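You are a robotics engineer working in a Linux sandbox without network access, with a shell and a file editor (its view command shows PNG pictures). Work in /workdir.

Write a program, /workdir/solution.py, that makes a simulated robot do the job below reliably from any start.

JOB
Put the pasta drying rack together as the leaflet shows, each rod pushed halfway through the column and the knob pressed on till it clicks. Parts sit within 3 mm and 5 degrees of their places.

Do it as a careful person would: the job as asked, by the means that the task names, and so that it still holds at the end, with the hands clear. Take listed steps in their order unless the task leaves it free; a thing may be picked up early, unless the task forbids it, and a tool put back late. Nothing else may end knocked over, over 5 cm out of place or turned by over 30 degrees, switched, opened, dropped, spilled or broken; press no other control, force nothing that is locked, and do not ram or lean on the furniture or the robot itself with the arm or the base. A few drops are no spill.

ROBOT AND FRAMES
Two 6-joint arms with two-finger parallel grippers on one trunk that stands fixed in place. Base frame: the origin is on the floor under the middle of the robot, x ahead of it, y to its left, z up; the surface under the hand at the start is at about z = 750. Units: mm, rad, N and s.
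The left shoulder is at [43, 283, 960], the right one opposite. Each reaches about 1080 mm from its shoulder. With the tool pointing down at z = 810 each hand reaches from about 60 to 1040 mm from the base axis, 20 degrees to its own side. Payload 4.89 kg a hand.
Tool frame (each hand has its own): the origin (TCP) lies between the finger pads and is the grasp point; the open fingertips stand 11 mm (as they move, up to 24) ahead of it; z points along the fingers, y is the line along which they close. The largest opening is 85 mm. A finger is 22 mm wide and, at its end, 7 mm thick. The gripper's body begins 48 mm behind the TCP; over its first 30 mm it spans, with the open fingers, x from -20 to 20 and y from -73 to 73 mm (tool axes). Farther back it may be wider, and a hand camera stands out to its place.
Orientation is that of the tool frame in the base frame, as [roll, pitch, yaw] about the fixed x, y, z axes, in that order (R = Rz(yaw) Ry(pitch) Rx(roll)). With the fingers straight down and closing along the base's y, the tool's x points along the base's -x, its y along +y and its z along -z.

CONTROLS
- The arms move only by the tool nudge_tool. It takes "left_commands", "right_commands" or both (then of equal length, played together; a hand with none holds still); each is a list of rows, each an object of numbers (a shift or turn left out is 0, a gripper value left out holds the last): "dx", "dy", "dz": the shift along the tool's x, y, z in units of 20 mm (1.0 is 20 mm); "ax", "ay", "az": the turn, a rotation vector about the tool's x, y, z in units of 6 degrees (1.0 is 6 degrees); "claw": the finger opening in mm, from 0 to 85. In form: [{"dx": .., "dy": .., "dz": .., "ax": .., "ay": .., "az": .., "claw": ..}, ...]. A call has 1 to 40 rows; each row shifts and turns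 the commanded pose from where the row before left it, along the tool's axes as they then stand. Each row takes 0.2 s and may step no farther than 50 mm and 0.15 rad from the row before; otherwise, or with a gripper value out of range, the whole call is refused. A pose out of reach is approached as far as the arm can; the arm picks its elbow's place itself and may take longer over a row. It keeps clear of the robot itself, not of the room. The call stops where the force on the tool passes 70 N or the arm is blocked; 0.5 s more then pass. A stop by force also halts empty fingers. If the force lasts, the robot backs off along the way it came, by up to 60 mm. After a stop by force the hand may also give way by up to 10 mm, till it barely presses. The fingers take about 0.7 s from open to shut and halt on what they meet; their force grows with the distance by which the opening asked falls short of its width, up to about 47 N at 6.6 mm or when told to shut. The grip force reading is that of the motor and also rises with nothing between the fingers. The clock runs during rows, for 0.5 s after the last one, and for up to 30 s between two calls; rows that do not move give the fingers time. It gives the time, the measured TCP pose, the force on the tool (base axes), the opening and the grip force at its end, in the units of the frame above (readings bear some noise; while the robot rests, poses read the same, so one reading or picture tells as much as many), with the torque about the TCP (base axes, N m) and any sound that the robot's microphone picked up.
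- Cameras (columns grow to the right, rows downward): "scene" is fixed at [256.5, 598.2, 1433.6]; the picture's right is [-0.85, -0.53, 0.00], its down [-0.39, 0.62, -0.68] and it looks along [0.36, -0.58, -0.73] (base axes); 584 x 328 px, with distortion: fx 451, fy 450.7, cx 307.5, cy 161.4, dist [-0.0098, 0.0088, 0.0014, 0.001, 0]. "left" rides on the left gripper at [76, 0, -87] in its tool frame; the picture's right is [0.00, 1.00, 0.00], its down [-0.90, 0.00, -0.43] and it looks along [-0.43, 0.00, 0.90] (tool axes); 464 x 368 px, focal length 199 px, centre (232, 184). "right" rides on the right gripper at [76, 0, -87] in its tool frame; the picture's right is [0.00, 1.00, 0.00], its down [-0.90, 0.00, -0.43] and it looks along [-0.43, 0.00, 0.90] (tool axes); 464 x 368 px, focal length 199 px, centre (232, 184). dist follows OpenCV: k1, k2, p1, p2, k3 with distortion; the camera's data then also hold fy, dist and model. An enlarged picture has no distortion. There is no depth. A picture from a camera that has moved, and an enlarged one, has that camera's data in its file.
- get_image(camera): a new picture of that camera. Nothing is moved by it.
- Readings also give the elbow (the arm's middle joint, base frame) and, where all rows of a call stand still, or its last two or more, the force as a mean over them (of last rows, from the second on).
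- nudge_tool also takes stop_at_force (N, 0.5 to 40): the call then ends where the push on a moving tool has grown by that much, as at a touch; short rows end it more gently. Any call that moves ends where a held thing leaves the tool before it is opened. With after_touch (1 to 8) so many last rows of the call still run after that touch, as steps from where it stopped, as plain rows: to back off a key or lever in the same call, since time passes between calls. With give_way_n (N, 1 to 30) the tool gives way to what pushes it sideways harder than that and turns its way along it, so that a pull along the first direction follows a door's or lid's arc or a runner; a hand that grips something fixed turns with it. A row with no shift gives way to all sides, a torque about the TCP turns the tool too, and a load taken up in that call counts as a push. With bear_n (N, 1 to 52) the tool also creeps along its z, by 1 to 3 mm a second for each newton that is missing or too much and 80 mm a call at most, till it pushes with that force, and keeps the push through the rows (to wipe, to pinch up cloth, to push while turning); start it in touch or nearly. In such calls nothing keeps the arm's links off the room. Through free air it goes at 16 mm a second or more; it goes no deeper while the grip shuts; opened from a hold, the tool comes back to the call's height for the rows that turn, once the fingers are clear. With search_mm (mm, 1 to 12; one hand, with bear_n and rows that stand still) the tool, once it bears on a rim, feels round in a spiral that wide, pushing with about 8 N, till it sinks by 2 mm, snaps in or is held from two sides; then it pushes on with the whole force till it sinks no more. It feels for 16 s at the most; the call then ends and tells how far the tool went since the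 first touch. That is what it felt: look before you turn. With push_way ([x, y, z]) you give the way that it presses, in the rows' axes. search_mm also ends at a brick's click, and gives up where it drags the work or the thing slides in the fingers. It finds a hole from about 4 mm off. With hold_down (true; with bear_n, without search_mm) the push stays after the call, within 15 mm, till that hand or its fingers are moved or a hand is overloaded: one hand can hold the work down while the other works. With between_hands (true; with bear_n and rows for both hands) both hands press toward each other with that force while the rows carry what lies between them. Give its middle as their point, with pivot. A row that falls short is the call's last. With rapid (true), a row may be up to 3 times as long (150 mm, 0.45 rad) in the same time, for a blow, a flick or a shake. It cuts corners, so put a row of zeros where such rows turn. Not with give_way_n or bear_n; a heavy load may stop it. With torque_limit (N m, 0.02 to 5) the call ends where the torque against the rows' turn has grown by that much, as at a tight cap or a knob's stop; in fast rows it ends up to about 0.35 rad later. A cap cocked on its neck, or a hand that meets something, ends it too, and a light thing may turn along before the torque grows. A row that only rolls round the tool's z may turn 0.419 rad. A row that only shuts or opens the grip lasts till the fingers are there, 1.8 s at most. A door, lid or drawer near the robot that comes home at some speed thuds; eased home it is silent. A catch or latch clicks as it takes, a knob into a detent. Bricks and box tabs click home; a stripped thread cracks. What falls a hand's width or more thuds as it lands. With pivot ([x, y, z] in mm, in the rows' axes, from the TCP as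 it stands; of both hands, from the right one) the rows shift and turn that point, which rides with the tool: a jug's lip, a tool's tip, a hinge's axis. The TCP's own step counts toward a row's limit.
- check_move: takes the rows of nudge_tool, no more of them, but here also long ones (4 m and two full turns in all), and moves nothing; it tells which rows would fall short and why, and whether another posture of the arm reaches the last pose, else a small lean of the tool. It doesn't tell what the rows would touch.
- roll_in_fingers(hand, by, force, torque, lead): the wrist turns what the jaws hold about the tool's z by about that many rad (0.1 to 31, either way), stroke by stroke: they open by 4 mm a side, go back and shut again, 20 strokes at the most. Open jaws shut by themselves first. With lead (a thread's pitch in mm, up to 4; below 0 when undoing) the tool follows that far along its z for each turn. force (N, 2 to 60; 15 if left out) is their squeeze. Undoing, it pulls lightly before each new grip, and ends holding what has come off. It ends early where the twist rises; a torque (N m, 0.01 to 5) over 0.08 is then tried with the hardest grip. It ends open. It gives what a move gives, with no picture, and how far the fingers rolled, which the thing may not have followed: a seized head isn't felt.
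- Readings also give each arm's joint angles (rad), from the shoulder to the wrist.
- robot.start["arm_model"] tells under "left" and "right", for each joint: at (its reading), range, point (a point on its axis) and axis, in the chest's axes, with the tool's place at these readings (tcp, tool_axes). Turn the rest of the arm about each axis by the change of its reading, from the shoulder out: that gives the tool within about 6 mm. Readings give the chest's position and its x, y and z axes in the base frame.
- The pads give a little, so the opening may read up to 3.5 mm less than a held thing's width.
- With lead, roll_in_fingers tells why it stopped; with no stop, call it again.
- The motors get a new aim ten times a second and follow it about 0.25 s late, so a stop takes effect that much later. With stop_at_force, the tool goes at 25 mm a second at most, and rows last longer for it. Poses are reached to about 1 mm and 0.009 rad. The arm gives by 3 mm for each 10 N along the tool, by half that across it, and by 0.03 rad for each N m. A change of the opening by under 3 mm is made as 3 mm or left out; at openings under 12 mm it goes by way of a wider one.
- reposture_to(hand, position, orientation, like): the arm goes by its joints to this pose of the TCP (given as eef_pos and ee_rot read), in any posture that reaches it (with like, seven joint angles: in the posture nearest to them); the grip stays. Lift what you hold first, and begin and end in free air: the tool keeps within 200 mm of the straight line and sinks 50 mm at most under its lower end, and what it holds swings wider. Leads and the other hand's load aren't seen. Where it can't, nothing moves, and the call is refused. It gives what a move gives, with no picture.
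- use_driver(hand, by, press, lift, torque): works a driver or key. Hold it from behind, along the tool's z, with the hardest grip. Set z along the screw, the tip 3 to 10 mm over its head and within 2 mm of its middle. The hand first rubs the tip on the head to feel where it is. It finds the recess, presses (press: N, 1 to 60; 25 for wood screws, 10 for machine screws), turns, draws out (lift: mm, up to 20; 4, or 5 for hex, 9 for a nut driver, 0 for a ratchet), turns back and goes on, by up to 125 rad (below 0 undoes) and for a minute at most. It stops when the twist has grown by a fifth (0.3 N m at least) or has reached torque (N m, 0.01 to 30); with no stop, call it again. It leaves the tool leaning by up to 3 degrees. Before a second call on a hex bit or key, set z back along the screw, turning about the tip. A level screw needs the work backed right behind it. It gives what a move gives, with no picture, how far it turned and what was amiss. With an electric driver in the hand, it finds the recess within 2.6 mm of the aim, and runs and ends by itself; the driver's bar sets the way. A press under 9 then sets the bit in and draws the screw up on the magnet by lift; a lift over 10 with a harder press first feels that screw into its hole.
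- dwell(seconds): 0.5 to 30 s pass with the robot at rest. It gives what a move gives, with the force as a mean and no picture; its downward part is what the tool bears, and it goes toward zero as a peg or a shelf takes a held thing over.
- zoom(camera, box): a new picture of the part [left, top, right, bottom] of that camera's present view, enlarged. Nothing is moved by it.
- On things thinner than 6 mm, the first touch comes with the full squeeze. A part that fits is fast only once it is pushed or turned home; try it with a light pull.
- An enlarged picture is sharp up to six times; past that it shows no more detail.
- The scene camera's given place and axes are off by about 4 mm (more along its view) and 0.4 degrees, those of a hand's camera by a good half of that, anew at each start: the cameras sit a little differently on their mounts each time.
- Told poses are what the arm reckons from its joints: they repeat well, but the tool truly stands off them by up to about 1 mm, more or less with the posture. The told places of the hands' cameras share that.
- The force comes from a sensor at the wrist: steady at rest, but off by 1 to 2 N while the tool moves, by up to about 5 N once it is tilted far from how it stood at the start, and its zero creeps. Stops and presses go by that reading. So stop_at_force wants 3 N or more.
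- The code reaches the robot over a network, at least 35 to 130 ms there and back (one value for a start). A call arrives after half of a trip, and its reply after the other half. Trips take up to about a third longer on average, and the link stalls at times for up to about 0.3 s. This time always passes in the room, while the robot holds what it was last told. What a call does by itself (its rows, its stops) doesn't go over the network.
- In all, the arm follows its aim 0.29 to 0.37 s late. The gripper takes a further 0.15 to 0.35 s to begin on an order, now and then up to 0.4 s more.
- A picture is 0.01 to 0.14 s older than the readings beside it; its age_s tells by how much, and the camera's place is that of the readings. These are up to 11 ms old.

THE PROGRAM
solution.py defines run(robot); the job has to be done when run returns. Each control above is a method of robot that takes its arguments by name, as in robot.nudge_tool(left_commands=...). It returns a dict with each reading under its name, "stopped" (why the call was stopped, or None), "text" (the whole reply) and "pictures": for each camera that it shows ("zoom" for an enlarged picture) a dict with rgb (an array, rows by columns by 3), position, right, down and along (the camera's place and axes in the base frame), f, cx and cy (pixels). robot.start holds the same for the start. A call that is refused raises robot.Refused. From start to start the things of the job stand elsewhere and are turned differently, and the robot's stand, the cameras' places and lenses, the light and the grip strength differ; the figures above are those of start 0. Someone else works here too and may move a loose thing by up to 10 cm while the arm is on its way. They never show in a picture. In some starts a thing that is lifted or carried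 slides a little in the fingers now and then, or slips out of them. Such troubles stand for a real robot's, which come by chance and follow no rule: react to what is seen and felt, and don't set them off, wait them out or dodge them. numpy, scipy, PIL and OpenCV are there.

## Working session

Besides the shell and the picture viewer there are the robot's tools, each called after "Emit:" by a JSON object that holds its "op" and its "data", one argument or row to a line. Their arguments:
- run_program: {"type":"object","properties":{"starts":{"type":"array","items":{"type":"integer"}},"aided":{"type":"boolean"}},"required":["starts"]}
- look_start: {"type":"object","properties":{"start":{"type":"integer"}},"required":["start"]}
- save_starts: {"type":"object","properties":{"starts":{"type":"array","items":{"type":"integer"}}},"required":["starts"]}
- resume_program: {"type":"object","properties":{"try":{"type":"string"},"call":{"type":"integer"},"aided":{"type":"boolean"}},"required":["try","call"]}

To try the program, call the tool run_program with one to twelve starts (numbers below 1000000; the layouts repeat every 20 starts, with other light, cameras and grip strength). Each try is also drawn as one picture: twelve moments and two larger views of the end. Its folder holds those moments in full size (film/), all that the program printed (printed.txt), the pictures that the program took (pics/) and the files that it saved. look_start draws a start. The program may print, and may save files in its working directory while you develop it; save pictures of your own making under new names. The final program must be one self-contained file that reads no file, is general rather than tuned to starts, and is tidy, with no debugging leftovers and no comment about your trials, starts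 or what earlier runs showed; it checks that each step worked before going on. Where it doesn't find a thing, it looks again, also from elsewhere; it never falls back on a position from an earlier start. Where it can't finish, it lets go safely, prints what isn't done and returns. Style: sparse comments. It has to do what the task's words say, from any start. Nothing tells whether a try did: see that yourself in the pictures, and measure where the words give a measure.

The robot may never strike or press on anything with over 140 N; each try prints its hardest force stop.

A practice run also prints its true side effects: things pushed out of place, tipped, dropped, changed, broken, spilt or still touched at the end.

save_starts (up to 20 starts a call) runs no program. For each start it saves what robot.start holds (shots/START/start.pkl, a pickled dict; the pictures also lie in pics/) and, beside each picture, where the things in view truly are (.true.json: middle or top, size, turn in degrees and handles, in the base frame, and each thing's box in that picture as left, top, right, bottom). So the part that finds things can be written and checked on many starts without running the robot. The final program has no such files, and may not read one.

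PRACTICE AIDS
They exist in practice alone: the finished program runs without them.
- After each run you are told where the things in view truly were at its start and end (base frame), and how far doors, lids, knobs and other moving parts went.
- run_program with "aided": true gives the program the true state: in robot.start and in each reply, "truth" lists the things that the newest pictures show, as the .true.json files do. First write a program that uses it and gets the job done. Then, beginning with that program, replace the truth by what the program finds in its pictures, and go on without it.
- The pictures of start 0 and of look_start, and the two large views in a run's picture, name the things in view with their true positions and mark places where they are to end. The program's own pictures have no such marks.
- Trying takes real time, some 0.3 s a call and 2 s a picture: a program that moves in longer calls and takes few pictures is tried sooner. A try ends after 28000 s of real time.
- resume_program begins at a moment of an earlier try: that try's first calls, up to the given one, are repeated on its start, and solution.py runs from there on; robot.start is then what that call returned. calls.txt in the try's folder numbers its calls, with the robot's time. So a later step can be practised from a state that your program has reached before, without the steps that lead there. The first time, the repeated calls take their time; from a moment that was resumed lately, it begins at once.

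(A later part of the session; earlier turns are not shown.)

View /workdir/pics/all0.png

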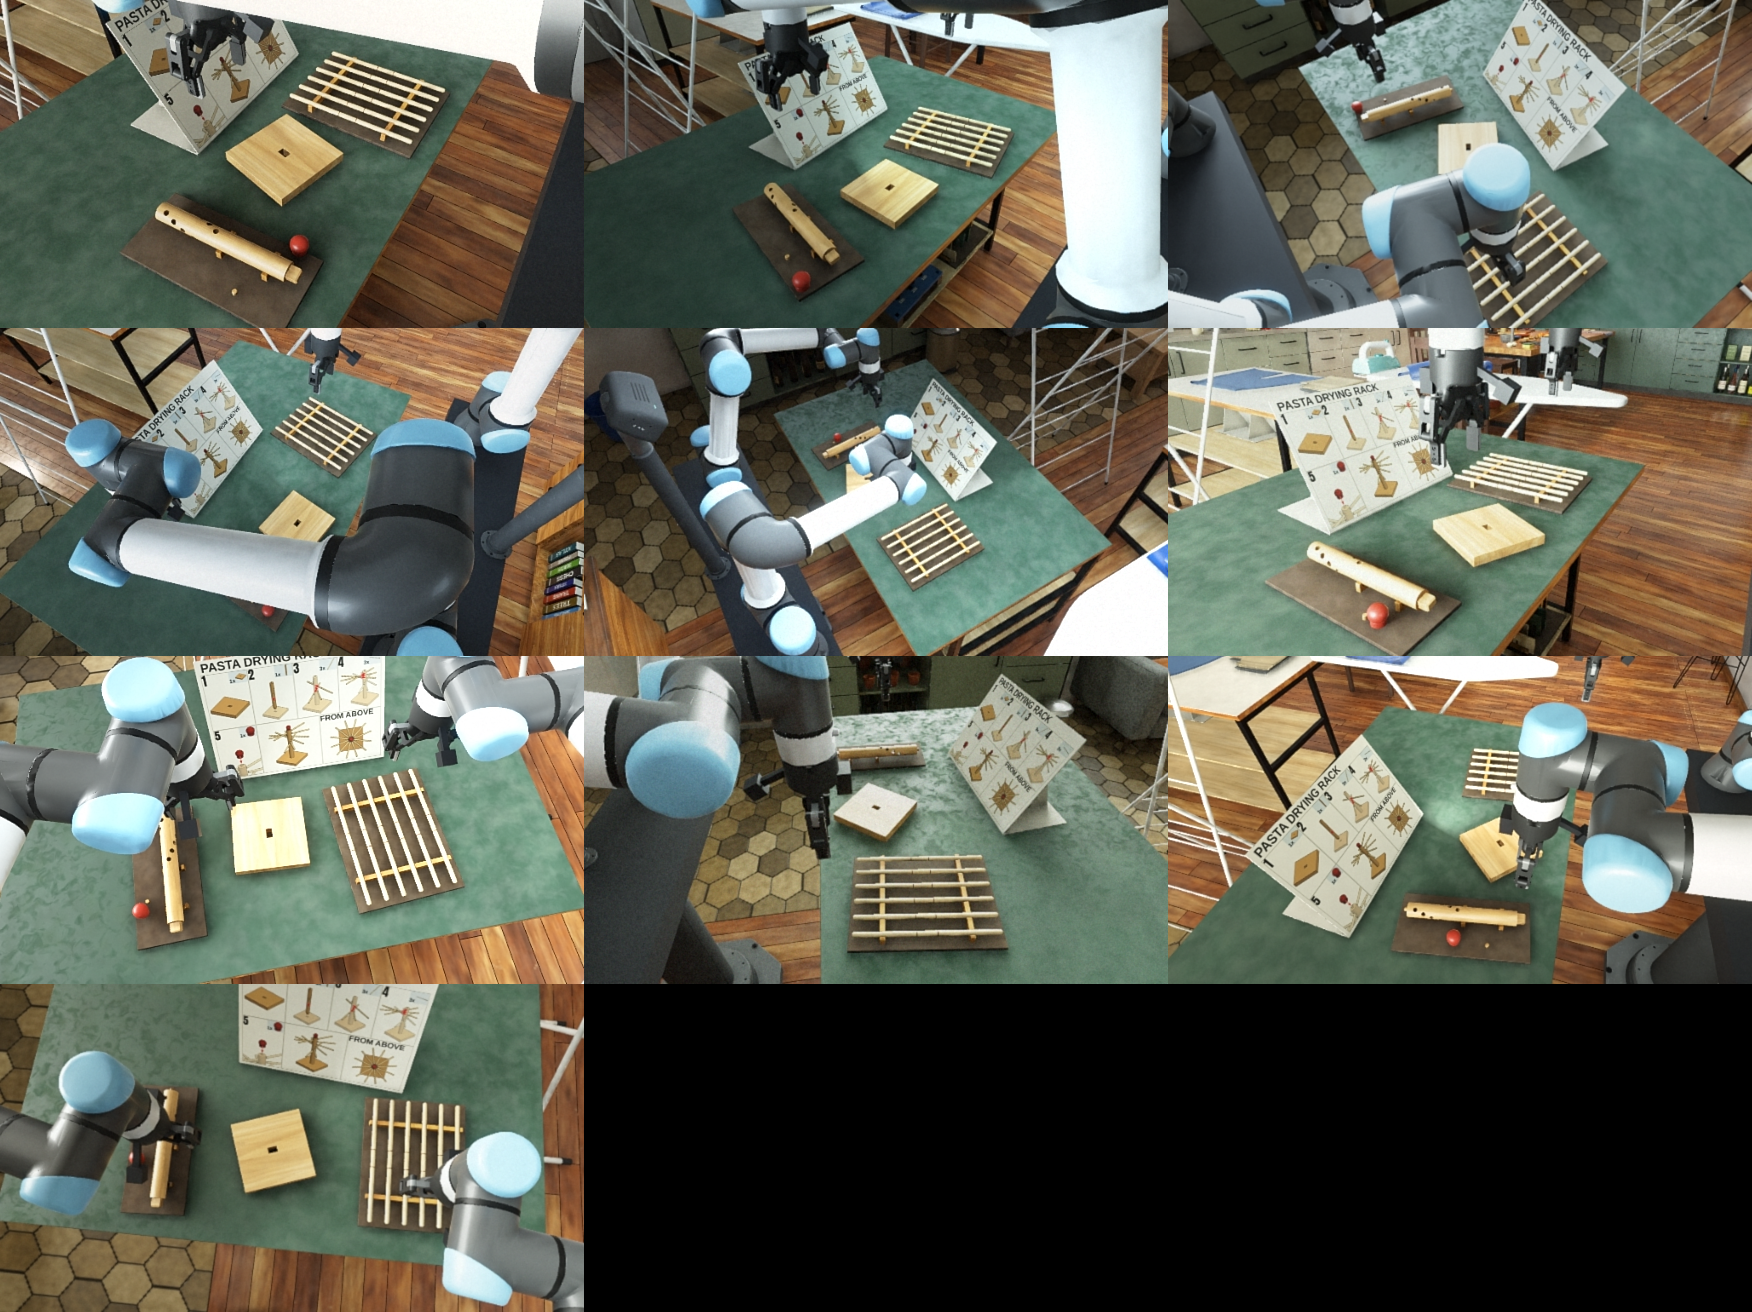

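View /workdir/pics/all1.png

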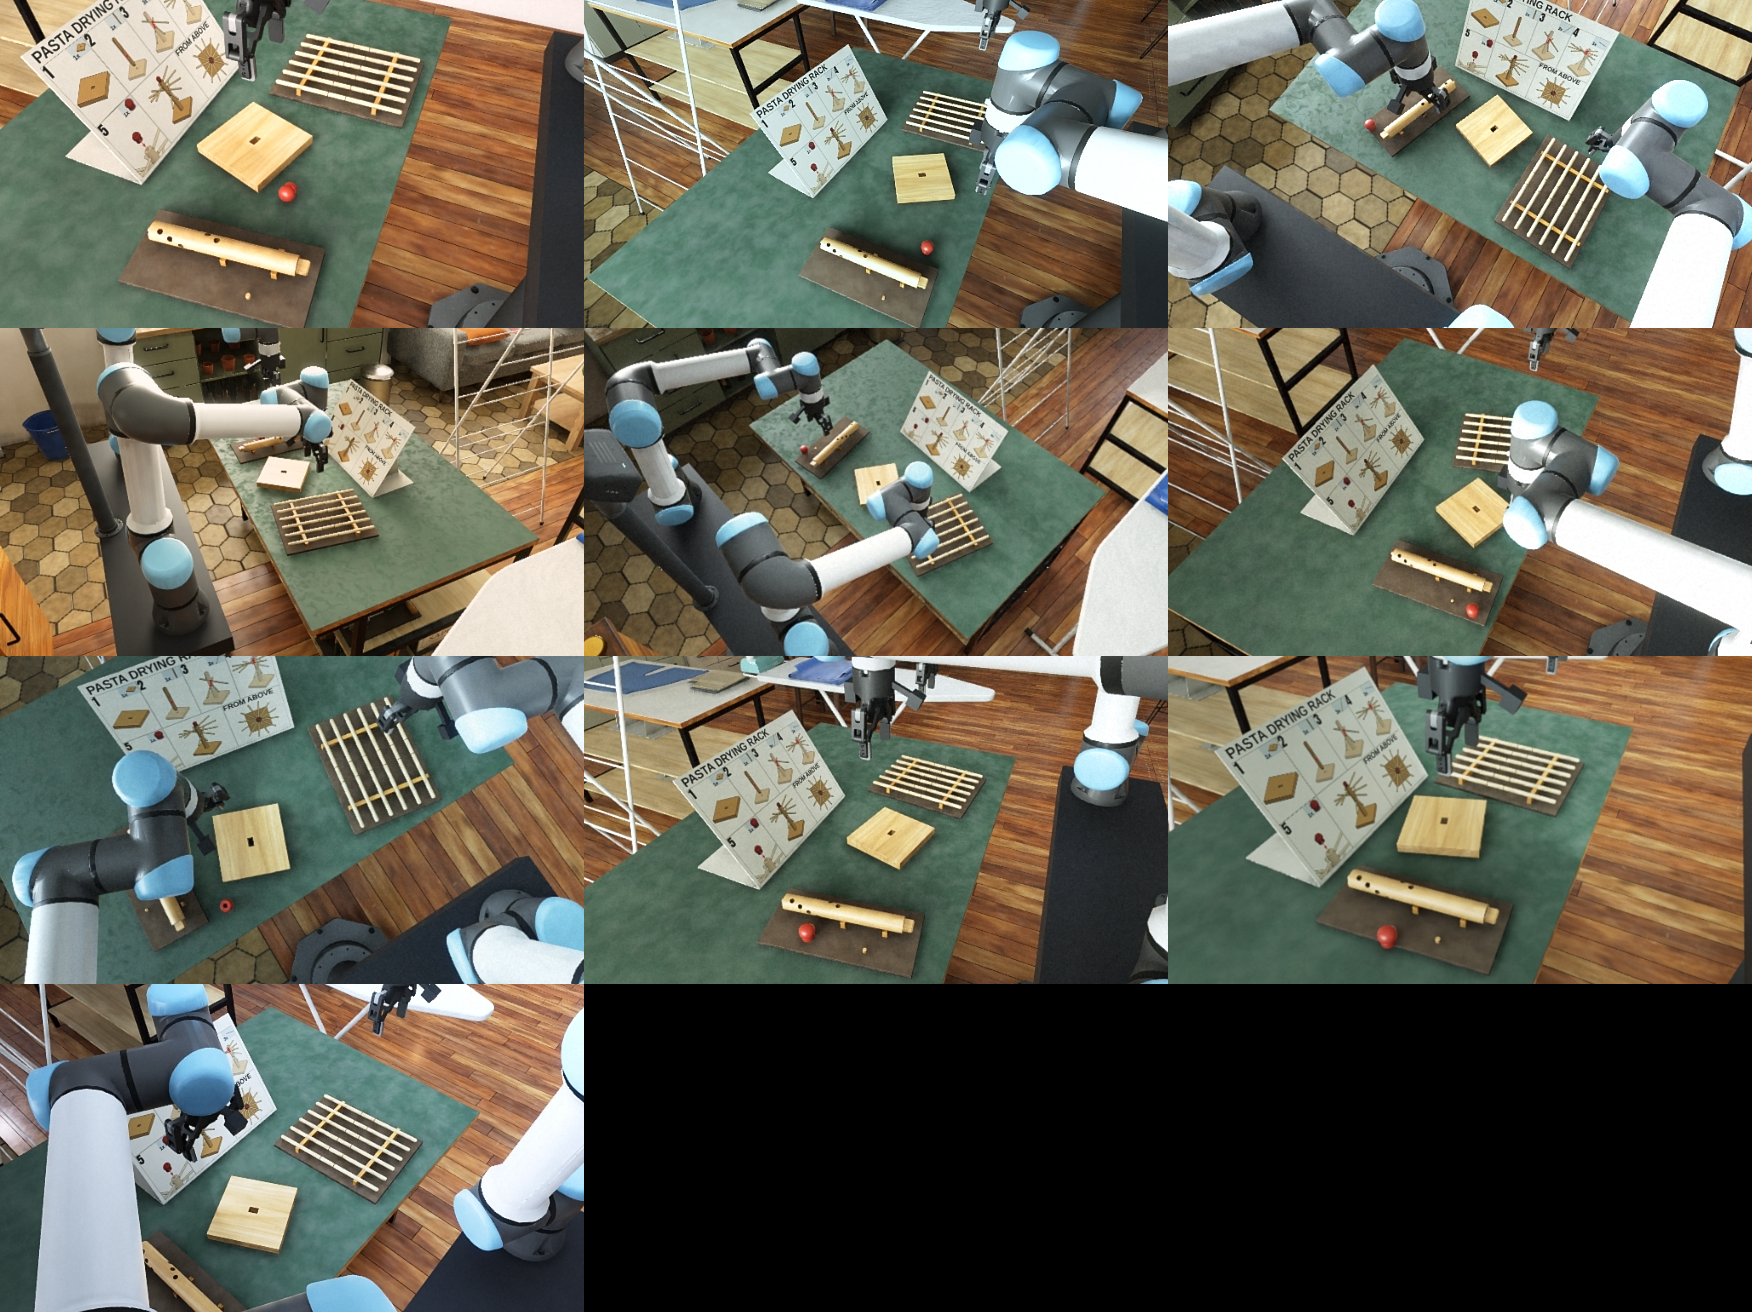

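```bash
cd /workdir; mkdir -p dev; cat > dev/base0.py <<'E'
import numpy as np, cv2, pickle
from scipy.spatial.transform import Rotation as Rot
from PIL import Image
def unit(v):
    v=np.asarray(v,float); return v/np.linalg.norm(v)
def frame(z,x):
    z=unit(z); x=np.asarray(x,float); x=unit(x-z*(x@z)); return np.c_[x,np.cross(z,x),z]
class B:
    def __init__(s,robot):
        s.r=robot; s.last=robot.start; s.cmd={h:s.pose(h) for h in('left','right')}
    def pose(s,h):
        return np.array(s.last[h+'_eef_pos']),Rot.from_euler('xyz',s.last[h+'_ee_rot']).as_matrix()
    def rows(s,h,p,R,step=40,turn=0.13,claw=None):
        p0,R0=s.cmd[h]; p=np.asarray(p,float)
        rv=Rot.from_matrix(R0.T@R).as_rotvec()
        n=int(max(1,np.ceil(np.linalg.norm(p-p0)/step),np.ceil(np.linalg.norm(rv)/turn)))
        out=[];Rc=R0
        for i in range(n):
            d=Rc.T@(p-p0)/n/20; a=np.degrees(rv/n)/6
            row=dict(dx=d[0],dy=d[1],dz=d[2],ax=a[0],ay=a[1],az=a[2])
            if claw is not None: row['claw']=claw
            out.append({k:float(v) for k,v in row.items()}); Rc=Rc@Rot.from_rotvec(rv/n).as_matrix()
        return out
    def go(s,h,p,R=None,step=40,turn=0.13,claw=None,**kw):
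        R=s.cmd[h][1] if R is None else R
        rows=s.rows(h,p,R,step,turn,claw)
        for i in range(0,len(rows),40):
            s.last=s.r.nudge_tool(**{h+'_commands':rows[i:i+40]},**kw)
            if s.last['stopped']: break
        s.cmd[h]=(np.asarray(p,float),R)
        q,Q=s.pose(h)
        print('go',h,np.round(p,1),'err',np.round(q-p,1),np.round(np.degrees(Rot.from_matrix(Q@R.T).as_rotvec()),2),s.last['stopped'],s.last[h+'_ft_force'],s.last[h+'_joint angles'],'t',s.last['time'])
        if s.last['stopped']: s.cmd[h]=(q,Q)
        return s.last
    def shot(s,cam,name,box=None):
        r=s.r.get_image(camera=cam) if box is None else s.r.zoom(camera=cam,box=[int(b) for b in box])
        pic=list(r['pictures'].values())[0]
        Image.fromarray(pic['rgb']).save(name+'.png')
        pickle.dump(dict(pic=pic,truth=r.get('truth'),last={k:v for k,v in s.last.items() if k!='pictures'}),open(name+'.pkl','wb'))
        return pic
    def campose(s,h):
        p,R=s.pose(h)
        return dict(position=p+R@[76,0,-87],right=R@[0,1,0],down=R@[-.9027,0,-.4303],along=R@[-.4303,0,.9027],f=199.2,cx=232,cy=184)
    def zoomat(s,h,P,mag,name):
        c=s.campose(h); d=np.asarray(P)-c['position']
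        u=c['cx']+c['f']*(d@c['right'])/(d@c['along']); v=c['cy']+c['f']*(d@c['down'])/(d@c['along'])
        w,hh=232/mag,184/mag
        u=np.clip(u,w,464-w); v=np.clip(v,hh,368-hh)
        return s.shot(h,name,[u-w,v-hh,u+w,v+hh])
DOWN=frame([0,0,-1],[-1,0,0])
E
cat dev/base0.py > solution.py; cat >> solution.py <<'E'
def run(robot):
    b=B(robot)
    r=b.go('left',[600,300,1100],DOWN)
    print(r['text']); print(r.keys(), r['pictures'].keys())
    b.go('right',[700,-60,1050],frame([.3,0,-1],[-1,0,0]))
    b.shot('right','leaf')
    p=b.zoomat('right',[880,-40,883],1.5,'leaf_z')
    print({k:(v if k!='rgb' else v.shape) for k,v in p.items()})
    for i,(y,z) in enumerate([(110,930),(0,930),(-90,930),(-190,930),(100,810),(-40,810),(-180,810)]):
        b.zoomat('right',[805+(z-750)*.55,y,z],3.5,f'leaf_{i}')
    b.go('right',[600,-180,900],DOWN)
    b.shot('right','rods')
    b.zoomat('right',[577,-180,775],3,'rods_z')
    b.zoomat('right',[430,-180,775],4,'rods_z2')
    b.go('right',[600,-330,1000],DOWN)
    b.go('left',[680,83,880],DOWN)
    b.shot('left','foot')
    b.zoomat('left',[634,83,774],6,'foot_z')
    b.go('left',[660,316,920],DOWN)
    b.shot('left','col')
    b.zoomat('left',[700,323,783],3,'col_z')
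    b.go('left',[520,290,880],DOWN)
    b.shot('left','col2')
    b.zoomat('left',[470,307,783],4,'col_z2')
    b.zoomat('left',[490,252,774],5,'knob_z')
    b.go('left',[800,330,880],DOWN)
    b.shot('left','col3')
    b.go('left',[800,330,900],frame([-.7,0,-1],[-1,0,0]))
    b.shot('left','col4')
    b.zoomat('left',[735,326,783],4,'col_z4')
    b.shot('scene','scene')
    b.shot('scene','scene_z',[140,180,260,260])
    r=robot.get_image(camera='scene'); print(r.keys(), r['text'])
    r=robot.check_move(left_commands=[{'dx':-40}]); print(r)
E
```

```text
(no output)
```

Emit:
{"op": "run_program", "data": {
  "starts": [0],
  "aided": true
}}

```text
start 0: the program ran to its end; ended at 24 s after 35 calls; force stops 0; side effects: none; picture: runs/002_start0/film.png
truly, at the start (base frame, mm): pasta rack foot middle [634.0, 83.0, 762.0], turned -14.0 degrees; rack column middle [599.0, 316.0, 783.0], turned -86.0 degrees; drying rod middle [576.0, -80.0, 775.0], turned 1.0 degrees; drying rod middle [576.0, -120.0, 775.0], turned 1.0 degrees; drying rod middle [577.0, -160.0, 775.0], turned 1.0 degrees; drying rod middle [577.0, -200.0, 775.0], turned 1.0 degrees; drying rod middle [577.0, -240.0, 775.0], turned 1.0 degrees; drying rod middle [578.0, -280.0, 775.0], turned 1.0 degrees; rack knob middle [490.0, 252.0, 774.0], turned 173.0 degrees; rod board middle [577.0, -181.0, 763.0], turned -89.0 degrees; column board middle [599.0, 332.0, 762.0], turned -86.0 degrees; pasta rack leaflet middle [901.0, -40.0, 883.0], turned -87.0 degrees
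truly, at the end (base frame, mm): pasta rack foot middle [634.0, 83.0, 762.0], turned -14.0 degrees; rack column middle [599.0, 316.0, 783.0], turned -86.0 degrees; drying rod middle [576.0, -80.0, 775.0], turned 1.0 degrees; drying rod middle [576.0, -120.0, 775.0], turned 1.0 degrees; drying rod middle [577.0, -160.0, 775.0], turned 1.0 degrees; drying rod middle [577.0, -200.0, 775.0], turned 1.0 degrees; drying rod middle [577.0, -240.0, 775.0], turned 1.0 degrees; drying rod middle [578.0, -280.0, 775.0], turned 1.0 degrees; rack knob middle [490.0, 252.0, 774.0], turned 173.0 degrees; column board middle [599.0, 332.0, 762.0], turned -86.0 degrees; rod board middle [577.0, -181.0, 763.0], turned -89.0 degrees; pasta rack leaflet middle [901.0, -40.0, 883.0], turned -87.0 degrees
09, 0.15, 0.0, 2.14, 2.293, 1.571, -0.007] t 17.5
go left [800 330 880] err [ 0.6 -0.7  0.7] [-0.03  0.17  0.03] None [0.4, 0.0, -0.2] [-0.059, 0.709, 0.0, 1.281, 1.988, 1.571, -0.058] t 20.6
go left [800 330 900] err [ 0.5 -0.6 -0.7] [-0.02 -0.21  0.05] None [-0.5, -1.6, -0.5] [-0.049, 1.255, 0.0, 0.152, 0.801, 1.599, -0.04] t 22.8
dict_keys(['stopped', 'text', 'taken', 'truth', 'pictures']) taken
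{'stopped': None, 'text': 'left hand would fall short: row 1 (row 1: joint 3 at its end (1 is at the shoulder); short by 796.0 mm and 0.0 rad; no clear posture reaches the last pose from here)', 'left hand would fall short': 'row 1 (row 1: joint 3 at its end (1 is at the shoulder); short by 796.0 mm and 0.0 rad; no clear posture reaches the last pose from here)', 'truth': [{'name': 'pasta rack foot', 'centre': [634.0, 83.0, 762.0], 'size': [170.0, 170.0, 24.0], 'yaw': -14.0, 'tilt': 0, 'foot_top_z': [750.0, 774.0]}, {'name': 'rack column', 'centre': [599.0, 316.0, 783.0], 'size': [34.0, 34.0, 289.0], 'yaw': -86.0, 'tilt': 90, 'foot_top_z': [763.0, 803.0]}, {'name': 'drying rod', 'centre': [576.0, -80.0, 775.0], 'size': [300.0, 10.0, 10.0], 'yaw': 1.0, 'tilt': 9, 'foot_top_z': [769.0, 781.0]}, {'name': 'drying rod', 'centre': [576.0, -120.0, 775.0], 'size': [300.0, 10.0, 10.0], 'yaw': 1.0, 'tilt': 9, 'foot_top_z': [769.0, 781.0]}, {'name': 'drying rod', 'centre': [577.0, -160.0, 775.0], 'size': [300.0, 10.0, 10.0], 'yaw': 1.0, 'tilt': 9, 'foot_top_z': [769.0, 781.0]}, {'name': 'drying rod', 'centre': [577.0, -200.0, 775.0], 'size': [300.0, 10.0, 10.0], 'yaw': 1.0, 'tilt': 9, 'foot_top_z': [769.0, 781.0]}, {'name': 'drying rod', 'centre': [577.0, -240.0, 775.0], 'size': [300.0, 10.0, 10.0], 'yaw': 1.0, 'tilt': 9, 'foot_top_z': [769.0, 781.0]}, {'name': 'drying rod', 'centre': [578.0, -280.0, 775.0], 'size': [300.0, 10.0, 10.0], 'yaw': 1.0, 'tilt': 9, 'foot_top_z': [769.0, 781.0]}, {'name': 'rack knob', 'centre': [490.0, 252.0, 774.0], 'size': [32.0, 32.0, 33.0], 'yaw': 173.0, 'tilt': 0, 'foot_top_z': [758.0, 791.0]}, {'name': 'column board', 'centre': [599.0, 332.0, 762.0], 'size': [150.0, 320.0, 25.0], 'yaw': -86.0, 'tilt': 0, 'foot_top_z': [750.0, 775.0]}, {'name': 'rod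 board', 'centre': [577.0, -181.0, 763.0], 'size': [250.0, 320.0, 26.0], 'yaw': -89.0, 'tilt': 0, 'foot_top_z': [750.0, 775.0]}, {'name': 'pasta rack leaflet', 'centre': [901.0, -40.0, 883.0], 'size': [420.0, 193.0, 265.0], 'yaw': -87.0, 'tilt': 0, 'foot_top_z': [750.0, 1015.0]}], 'pictures': {}}
```

```bash
cd /workdir/runs/002_start0; ls . pics film; cut -c1-300 printed.txt; cat calls.txt | cut -c1-150
```

```text
.:
calls.txt
col.pkl
col.png
col2.pkl
col2.png
col3.pkl
col3.png
col4.pkl
col4.png
col_z.pkl
col_z.png
col_z2.pkl
col_z2.png
col_z4.pkl
col_z4.png
film
film.png
foot.pkl
foot.png
foot_z.pkl
foot_z.png
knob_z.pkl
knob_z.png
leaf.pkl
leaf.png
leaf_0.pkl
leaf_0.png
leaf_1.pkl
leaf_1.png
leaf_2.pkl
leaf_2.png
leaf_3.pkl
leaf_3.png
leaf_4.pkl
leaf_4.png
leaf_5.pkl
leaf_5.png
leaf_6.pkl
leaf_6.png
leaf_z.pkl
leaf_z.png
pics
printed.txt
rods.pkl
rods.png
rods_z.pkl
rods_z.png
rods_z2.pkl
rods_z2.png
scene.pkl
scene.png
scene_z.pkl
scene_z.png
solution.py

film:
00_0s.png
01_5s.png
02_5s.png
03_11s.png
04_16s.png
05_16s.png
06_23s.png
07_23s.png
08_23s.png
09_24s.png
10_24s.png
11_24s.png

pics:
000_left.json
000_left.png
000_right.json
000_right.png
000_scene.json
000_scene.png
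003_right.json
003_right.png
004_zoom.json
004_zoom.png
005_zoom.json
005_zoom.png
006_zoom.json
006_zoom.png
007_zoom.json
007_zoom.png
009_zoom.json
009_zoom.png
010_zoom.json
010_zoom.png
011_zoom.json
011_zoom.png
012_zoom.json
012_zoom.png
014_right.json
014_right.png
015_zoom.json
015_zoom.png
016_zoom.json
016_zoom.png
020_left.json
020_left.png
021_zoom.json
021_zoom.png
023_left.json
023_left.png
024_zoom.json
024_zoom.png
027_left.json
027_left.png
028_zoom.json
028_zoom.png
029_zoom.json
029_zoom.png
031_left.json
031_left.png
034_left.json
034_left.png
035_zoom.json
035_zoom.png
036_scene.json
036_scene.png
037_zoom.json
037_zoom.png
038_scene.json
038_scene.png
go left [ 600  300 1100] err [ 0.2  0.  -0.7] [-0.21 -0.11  0.09] None [0.2, 0.0, -0.1] [-0.028, 0.11, 0.0, 1.566, 1.677, 1.567, -0.026] t 1.4
time: 1.4
left_eef_pos: [600.2, 300.0, 1099.3]
left_ee_rot: [-3.138, 0.002, -3.14]
left_ft_force: [0.2, 0.0, -0.1]
left_moment: [0.01, 0.02, 0.0]
left_grip_width: 85.1
left_gripper_force: 0.0
left_joint angles: [-0.028, 0.11, 0.0, 1.566, 1.677, 1.567, -0.026]
left_elbow: [105.9, 414.0, 1382.0]
right_eef_pos: [621.6, -336.8, 1024.8]
right_ee_rot: [3.138, 0.0, -3.14]
right_ft_force: [0.1, 0.0, 0.1]
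right_moment: [0.01, 0.02, -0.01]
right_grip_width: 85.1
right_gripper_force: 0.1
right_joint angles: [-0.093, 0.18, 0.0, 1.679, 1.859, 1.567, -0.094]
right_elbow: [135.8, -420.0, 1377.9]
left joints allow a turn about the tool's z of: [2.967, -2.967]
chest position: [0.0, -0.1, 959.9]
chest axes: [[1.0, 0.0001, 0.0], [-0.0001, 1.0, -0.0001], [0.0, 0.0001, 1.0]]
dict_keys(['stopped', 'text', 'time', 'left_eef_pos', 'left_ee_rot', 'left_ft_force', 'left_moment', 'left_grip_width', 'left_gripper_force', 'left_joint angles', 'left_elbow', 'right_eef_pos', 'right_ee_rot', 'right_ft_force', 'right_moment', 'right_grip_width', 'right_gripper_force', 'right_joint 
go right [ 700  -60 1050] err [ 0.2  0.  -0.5] [-0.36  0.2  -0.2 ] None [0.7, -0.7, -0.4] [0.365, 0.449, 0.0, 1.349, 2.065, 1.679, 0.353] t 4.1
{'position': array([ 602.8,  -60.1, 1110.7]), 'right': array([ 0.005 ,  1.    , -0.0053]), 'down': array([ 7.413e-01, -1.000e-04,  6.711e-01]), 'along': array([ 0.671 , -0.0074, -0.7413]), 'f': 299.1, 'cx': 214.7, 'cy': 139.7, 'age_s': 0.03, 'rgb': (368, 464, 3)}
go right [ 600 -180  900] err [ 0.4 -0.9 -0.1] [-0.21 -0.29 -0.09] None [0.4, 0.0, 0.6] [0.19, 0.356, 0.0, 1.801, 2.162, 1.574, 0.19] t 8.2
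go right [ 600 -330 1000] err [-0.4 -0.6  0.3] [-0.09 -0.17 -0.02] None [0.4, 0.0, -0.1] [-0.084, 0.148, 0.0, 1.782, 1.934, 1.573, -0.082] t 10.7
go left [680  83 880] err [ 0.1 -0.6 -0.1] [ 0.09 -0.   -0.03] None [0.5, 0.3, 0.3] [0.309, 0.621, 0.0, 1.438, 2.058, 1.573, 0.309] t 13.0
go left [660 316 920] err [0.  0.2 0. ] [-0.21 -0.11  0.02] None [0.4, 0.1, 0.2] [-0.052, 0.368, 0.0, 1.721, 2.091, 1.567, -0.051] t 15.4
go left [520 290 880] err [ 0.3 -0.1  0.6] [ 0.03 -0.17  0.09] None [0.8, 0.4, 0.2] [-0.009, 0.15, 0.0, 2.14, 2.293, 1.571, -0.007] t 17.5
go left [800 330 880] err [ 0.6 -0.7  0.7] [-0.03  0.17  0.03] None [0.4, 0.0, -0.2] [-0.059, 0.709, 0.0, 1.281, 1.988, 1.571, -0.058] t 20.6
go left [800 330 900] err [ 0.5 -0.6 -0.7] [-0.02 -0.21  0.05] None [-0.5, -1.6, -0.5] [-0.049, 1.255, 0.0, 0.152, 0.801, 1.599, -0.04] t 22.8
dict_keys(['stopped', 'text', 'taken', 'truth', 'pictures']) taken
{'stopped': None, 'text': 'left hand would fall short: row 1 (row 1: joint 3 at its end (1 is at the shoulder); short by 796.0 mm and 0.0 rad; no clear posture reaches the last pose from here)', 'left hand would fall short': 'row 1 (row 1: joint 3 at its end (1 is at the shoulder); short by 796.0 mm
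1 1.4 s nudge_tool
2 4.1 s nudge_tool
3 4.2 s get_image
4 4.4 s zoom
5 4.7 s zoom
6 4.9 s zoom
7 5.1 s zoom
8 5.3 s zoom
9 5.5 s zoom
10 5.8 s zoom
11 6.1 s zoom
12 8.2 s nudge_tool
13 8.3 s get_image
14 8.5 s zoom
15 8.8 s zoom
16 10.7 s nudge_tool
17 13.0 s nudge_tool
18 13.1 s get_image
19 13.4 s zoom
20 15.4 s nudge_tool
21 15.6 s get_image
22 15.8 s zoom
23 17.5 s nudge_tool
24 17.6 s get_image
25 17.9 s zoom
26 18.1 s zoom
27 20.6 s nudge_tool
28 20.7 s get_image
29 22.8 s nudge_tool
30 22.9 s get_image
31 23.1 s zoom
32 23.3 s get_image
33 23.6 s zoom
34 23.8 s get_image
35 23.9 s check_move
```

View /workdir/runs/002_start0/film.png

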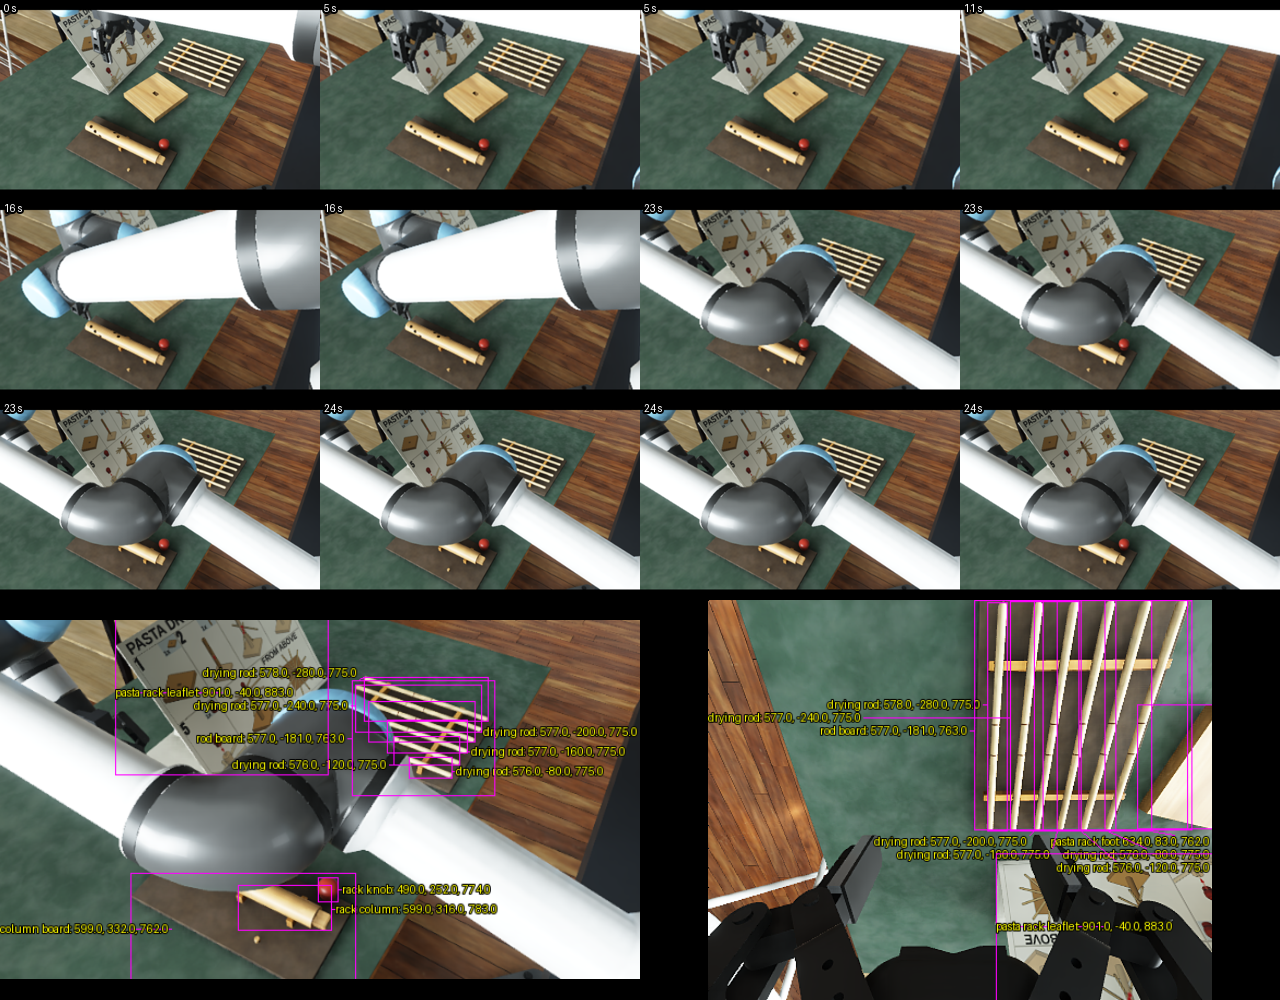

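```bash
cd /workdir; cat > dev/mont.py <<'E'
import sys
from PIL import Image, ImageDraw
# usage: mont.py out cols rot files...
out,cols,rot=sys.argv[1],int(sys.argv[2]),int(sys.argv[3]); fs=sys.argv[4:]
ims=[Image.open(f).convert('RGB').rotate(rot,expand=True) for f in fs]
w=max(i.width for i in ims);h=max(i.height for i in ims)
W=Image.new('RGB',(w*cols,h*((len(ims)+cols-1)//cols)))
for k,i in enumerate(ims):
    ImageDraw.Draw(i).text((3,3),'/'.join(fs[k].split('/')[-2:])[-40:],fill=(255,0,255))
    W.paste(i,((k%cols)*w,(k//cols)*h))
W.save(out)
E
R=runs/002_start0; python3 dev/mont.py pics/m.png 3 180 $R/leaf.png $R/leaf_z.png $R/leaf_[0-6].png; python3 dev/mont.py pics/m2.png 4 0 $R/rods.png $R/rods_z.png $R/rods_z2.png $R/foot.png $R/foot_z.png $R/col.png $R/col_z.png $R/col2.png $R/col_z2.png $R/knob_z.png $R/col4.png $R/col_z4.png
```

```text
(no output)
```

View /workdir/pics/m.png

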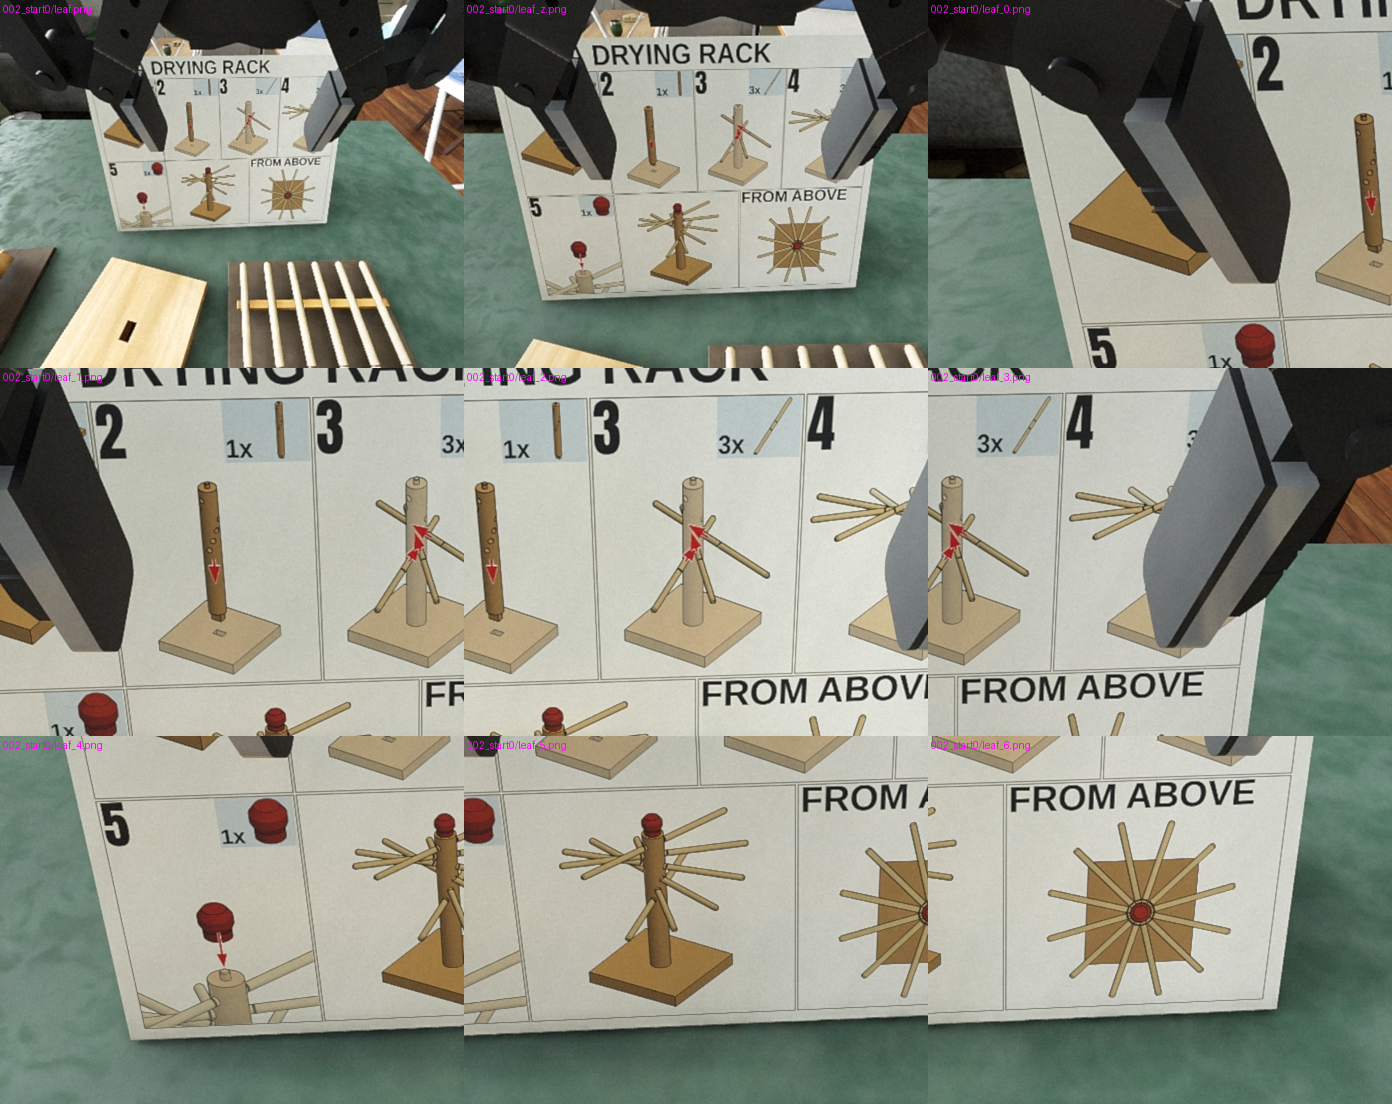

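View /workdir/pics/m2.png

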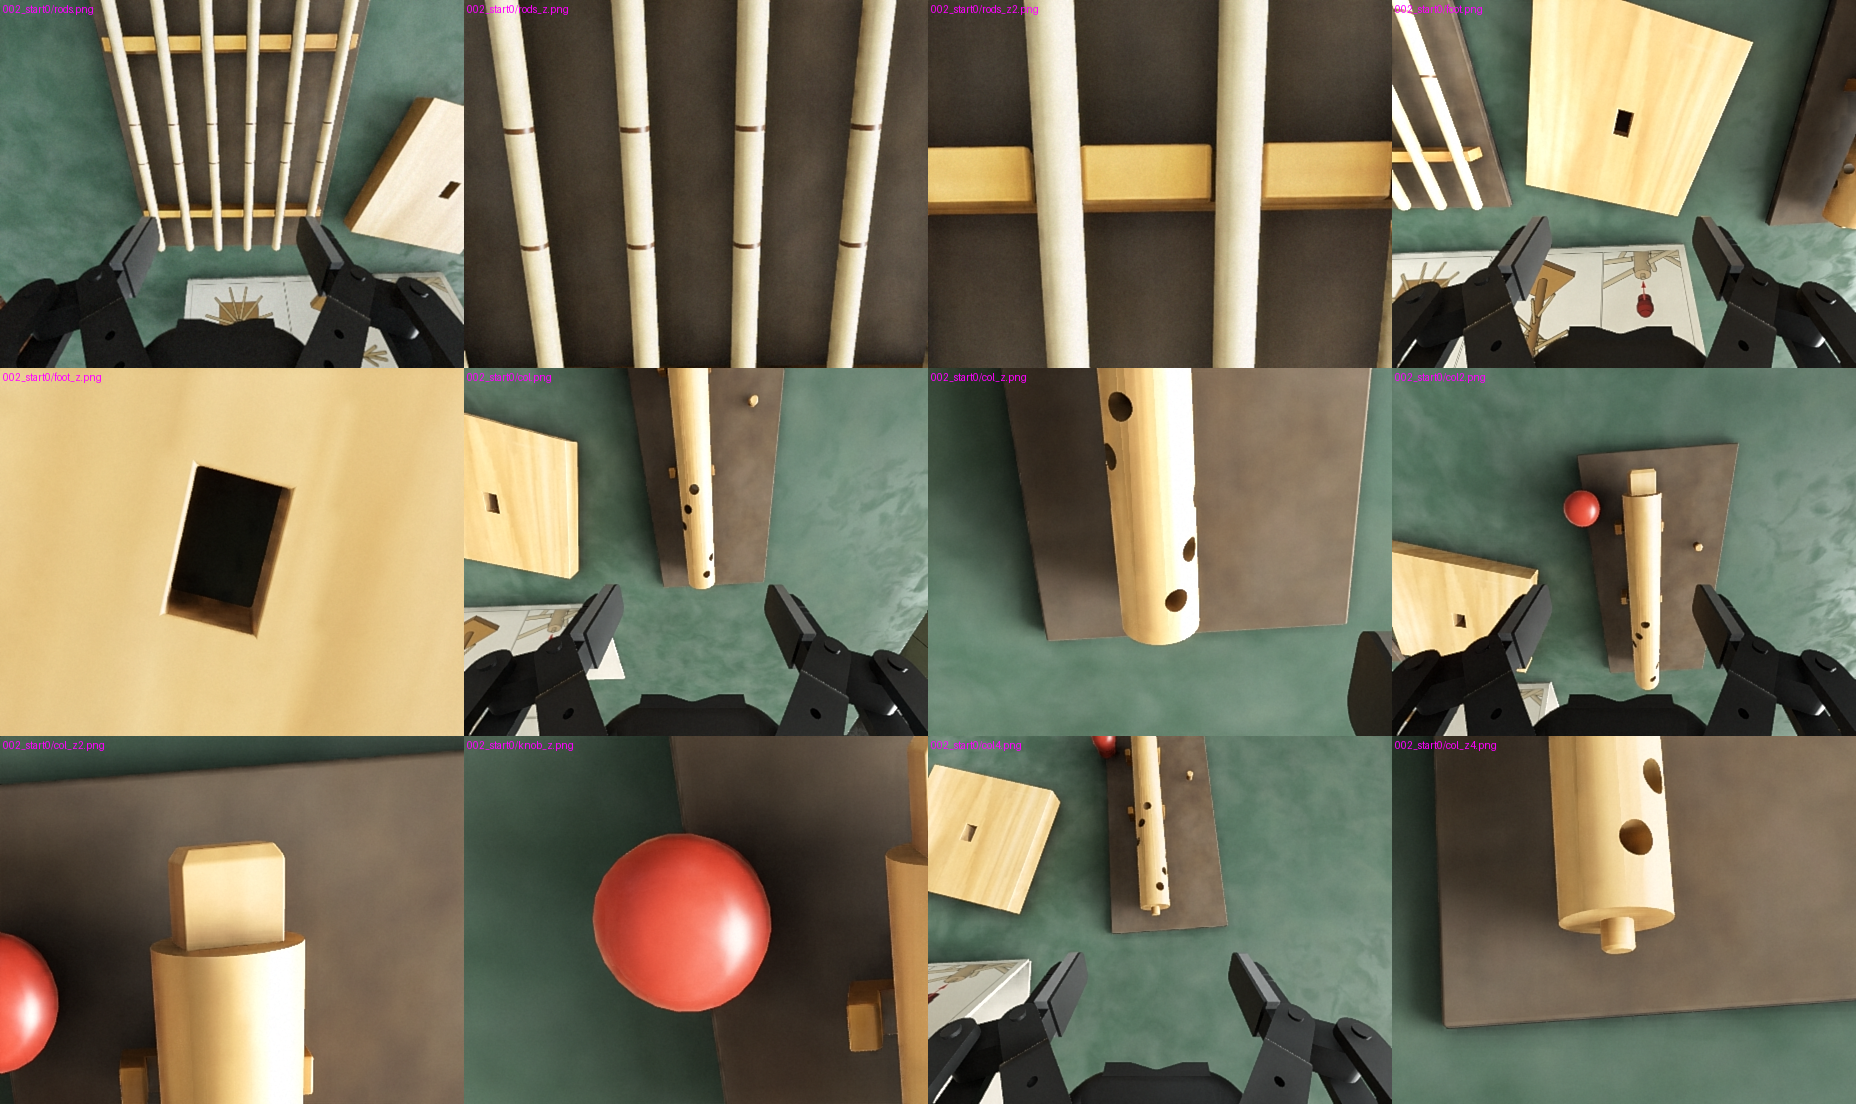

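```bash
cd /workdir; cat dev/base0.py > solution.py; cat >> solution.py <<'E'
def Rz(a): return Rot.from_euler('z',a,degrees=True).as_matrix()
def viewpose(P,dist,yaw,tilt=0,off=0):
    # camera at dist from P; P lies 'off' degrees from the tool z toward the fingers
    R=Rz(yaw)@frame([np.sin(np.radians(tilt)),0,-np.cos(np.radians(tilt))],[-1,0,-0.001])
    d=R@[-np.sin(np.radians(off)),0,np.cos(np.radians(off))]
    return np.asarray(P)-d*dist-R@[76,0,-87],R
def run(robot):
    b=B(robot)
    F=[634,83,774]
    for h,home in(('left',[600,330,1050]),('right',[600,-330,1050])):
        for i,(d,yaw,tilt,off) in enumerate([(230,0,15,15),(230,70,15,15),(330,0,5,10),(230,-70,15,15),(260,-20,25,10)]):
            p,R=viewpose(F,d,yaw+(-30 if h=='left' else 30),tilt,off)
            b.go(h,p,R); b.shot(h,f'cal_{h}_{i}')
            if h=='left' and i in(0,1,3): b.zoomat(h,F,6,f'mort_{i}')
        b.go(h,home,DOWN)
    C=np.array([599,316,783.]); a=Rz(4)@[1,0,0]
    k=0
    for s in(-130,45,100):
        for yaw,tilt in((0,10),(80,40),(-80,40)):
            p,R=viewpose(C+a*s,190,yaw,tilt,10)
            b.go('left',p,R); b.zoomat('left',C+a*s,6 if s<0 else 3.2,f'col_{k}'); k+=1
    K=[490,252,774]
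    for i,(yaw,tilt) in enumerate(((30,60),(60,45))):
        p,R=viewpose(K,270,yaw,tilt,0)
        b.go('left',p+[0,0,0],R); b.zoomat('left',K,6,f'knob_{i}')
    b.go('left',[560,300,1050],DOWN)
    b.go('right',[560,-100,950],DOWN,claw=10)
    b.shot('right','closed')
    R=frame([0,-.9,-.43],[0,0,-1])
    b.go('left',np.array([540,170,1030])-R@[76,0,-87],R)
    b.shot('left','hand0'); b.zoomat('left',[530,-100,1010],2.5,'hand0z')
    b.go('right',[560,-100,950],Rz(-90)@DOWN)
    b.shot('left','hand1'); b.zoomat('left',[560,-100,1010],2.5,'hand1z')
    b.go('left',[560,300,1050],DOWN)
    # settling
    p=np.array([560,-200,950.]); R=Rz(20)@frame([.5,0,-.866],[-1,0,0])
    b.go('right',p,R)
    def err():
        q,Q=b.pose('right'); e=q-p; w=Rot.from_matrix(Q@R.T).as_rotvec()
        print('   abs err',np.round(e,2),np.round(w*1000,1),b.last['right_ft_force']); return e,w
    for i in range(2):
        b.last=robot.dwell(seconds=1); err()
    for i in range(2):
        b.last=robot.nudge_tool(right_commands=[{}]); err()
    for i in range(5):
        e,w=err()
        b.go('right',b.cmd['right'][0]-e,Rot.from_rotvec(-w).as_matrix()@b.cmd['right'][1])
    for i in range(6):
        p=p+Rz(20)@[5,0,0]
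        b.go('right',b.cmd['right'][0]+Rz(20)@[5,0,0]); err()
    for i in range(4):
        p=p+Rz(20)@[25,0,0]
        b.go('right',b.cmd['right'][0]+Rz(20)@[25,0,0],step=5); err()
E
```

```text
(no output)
```

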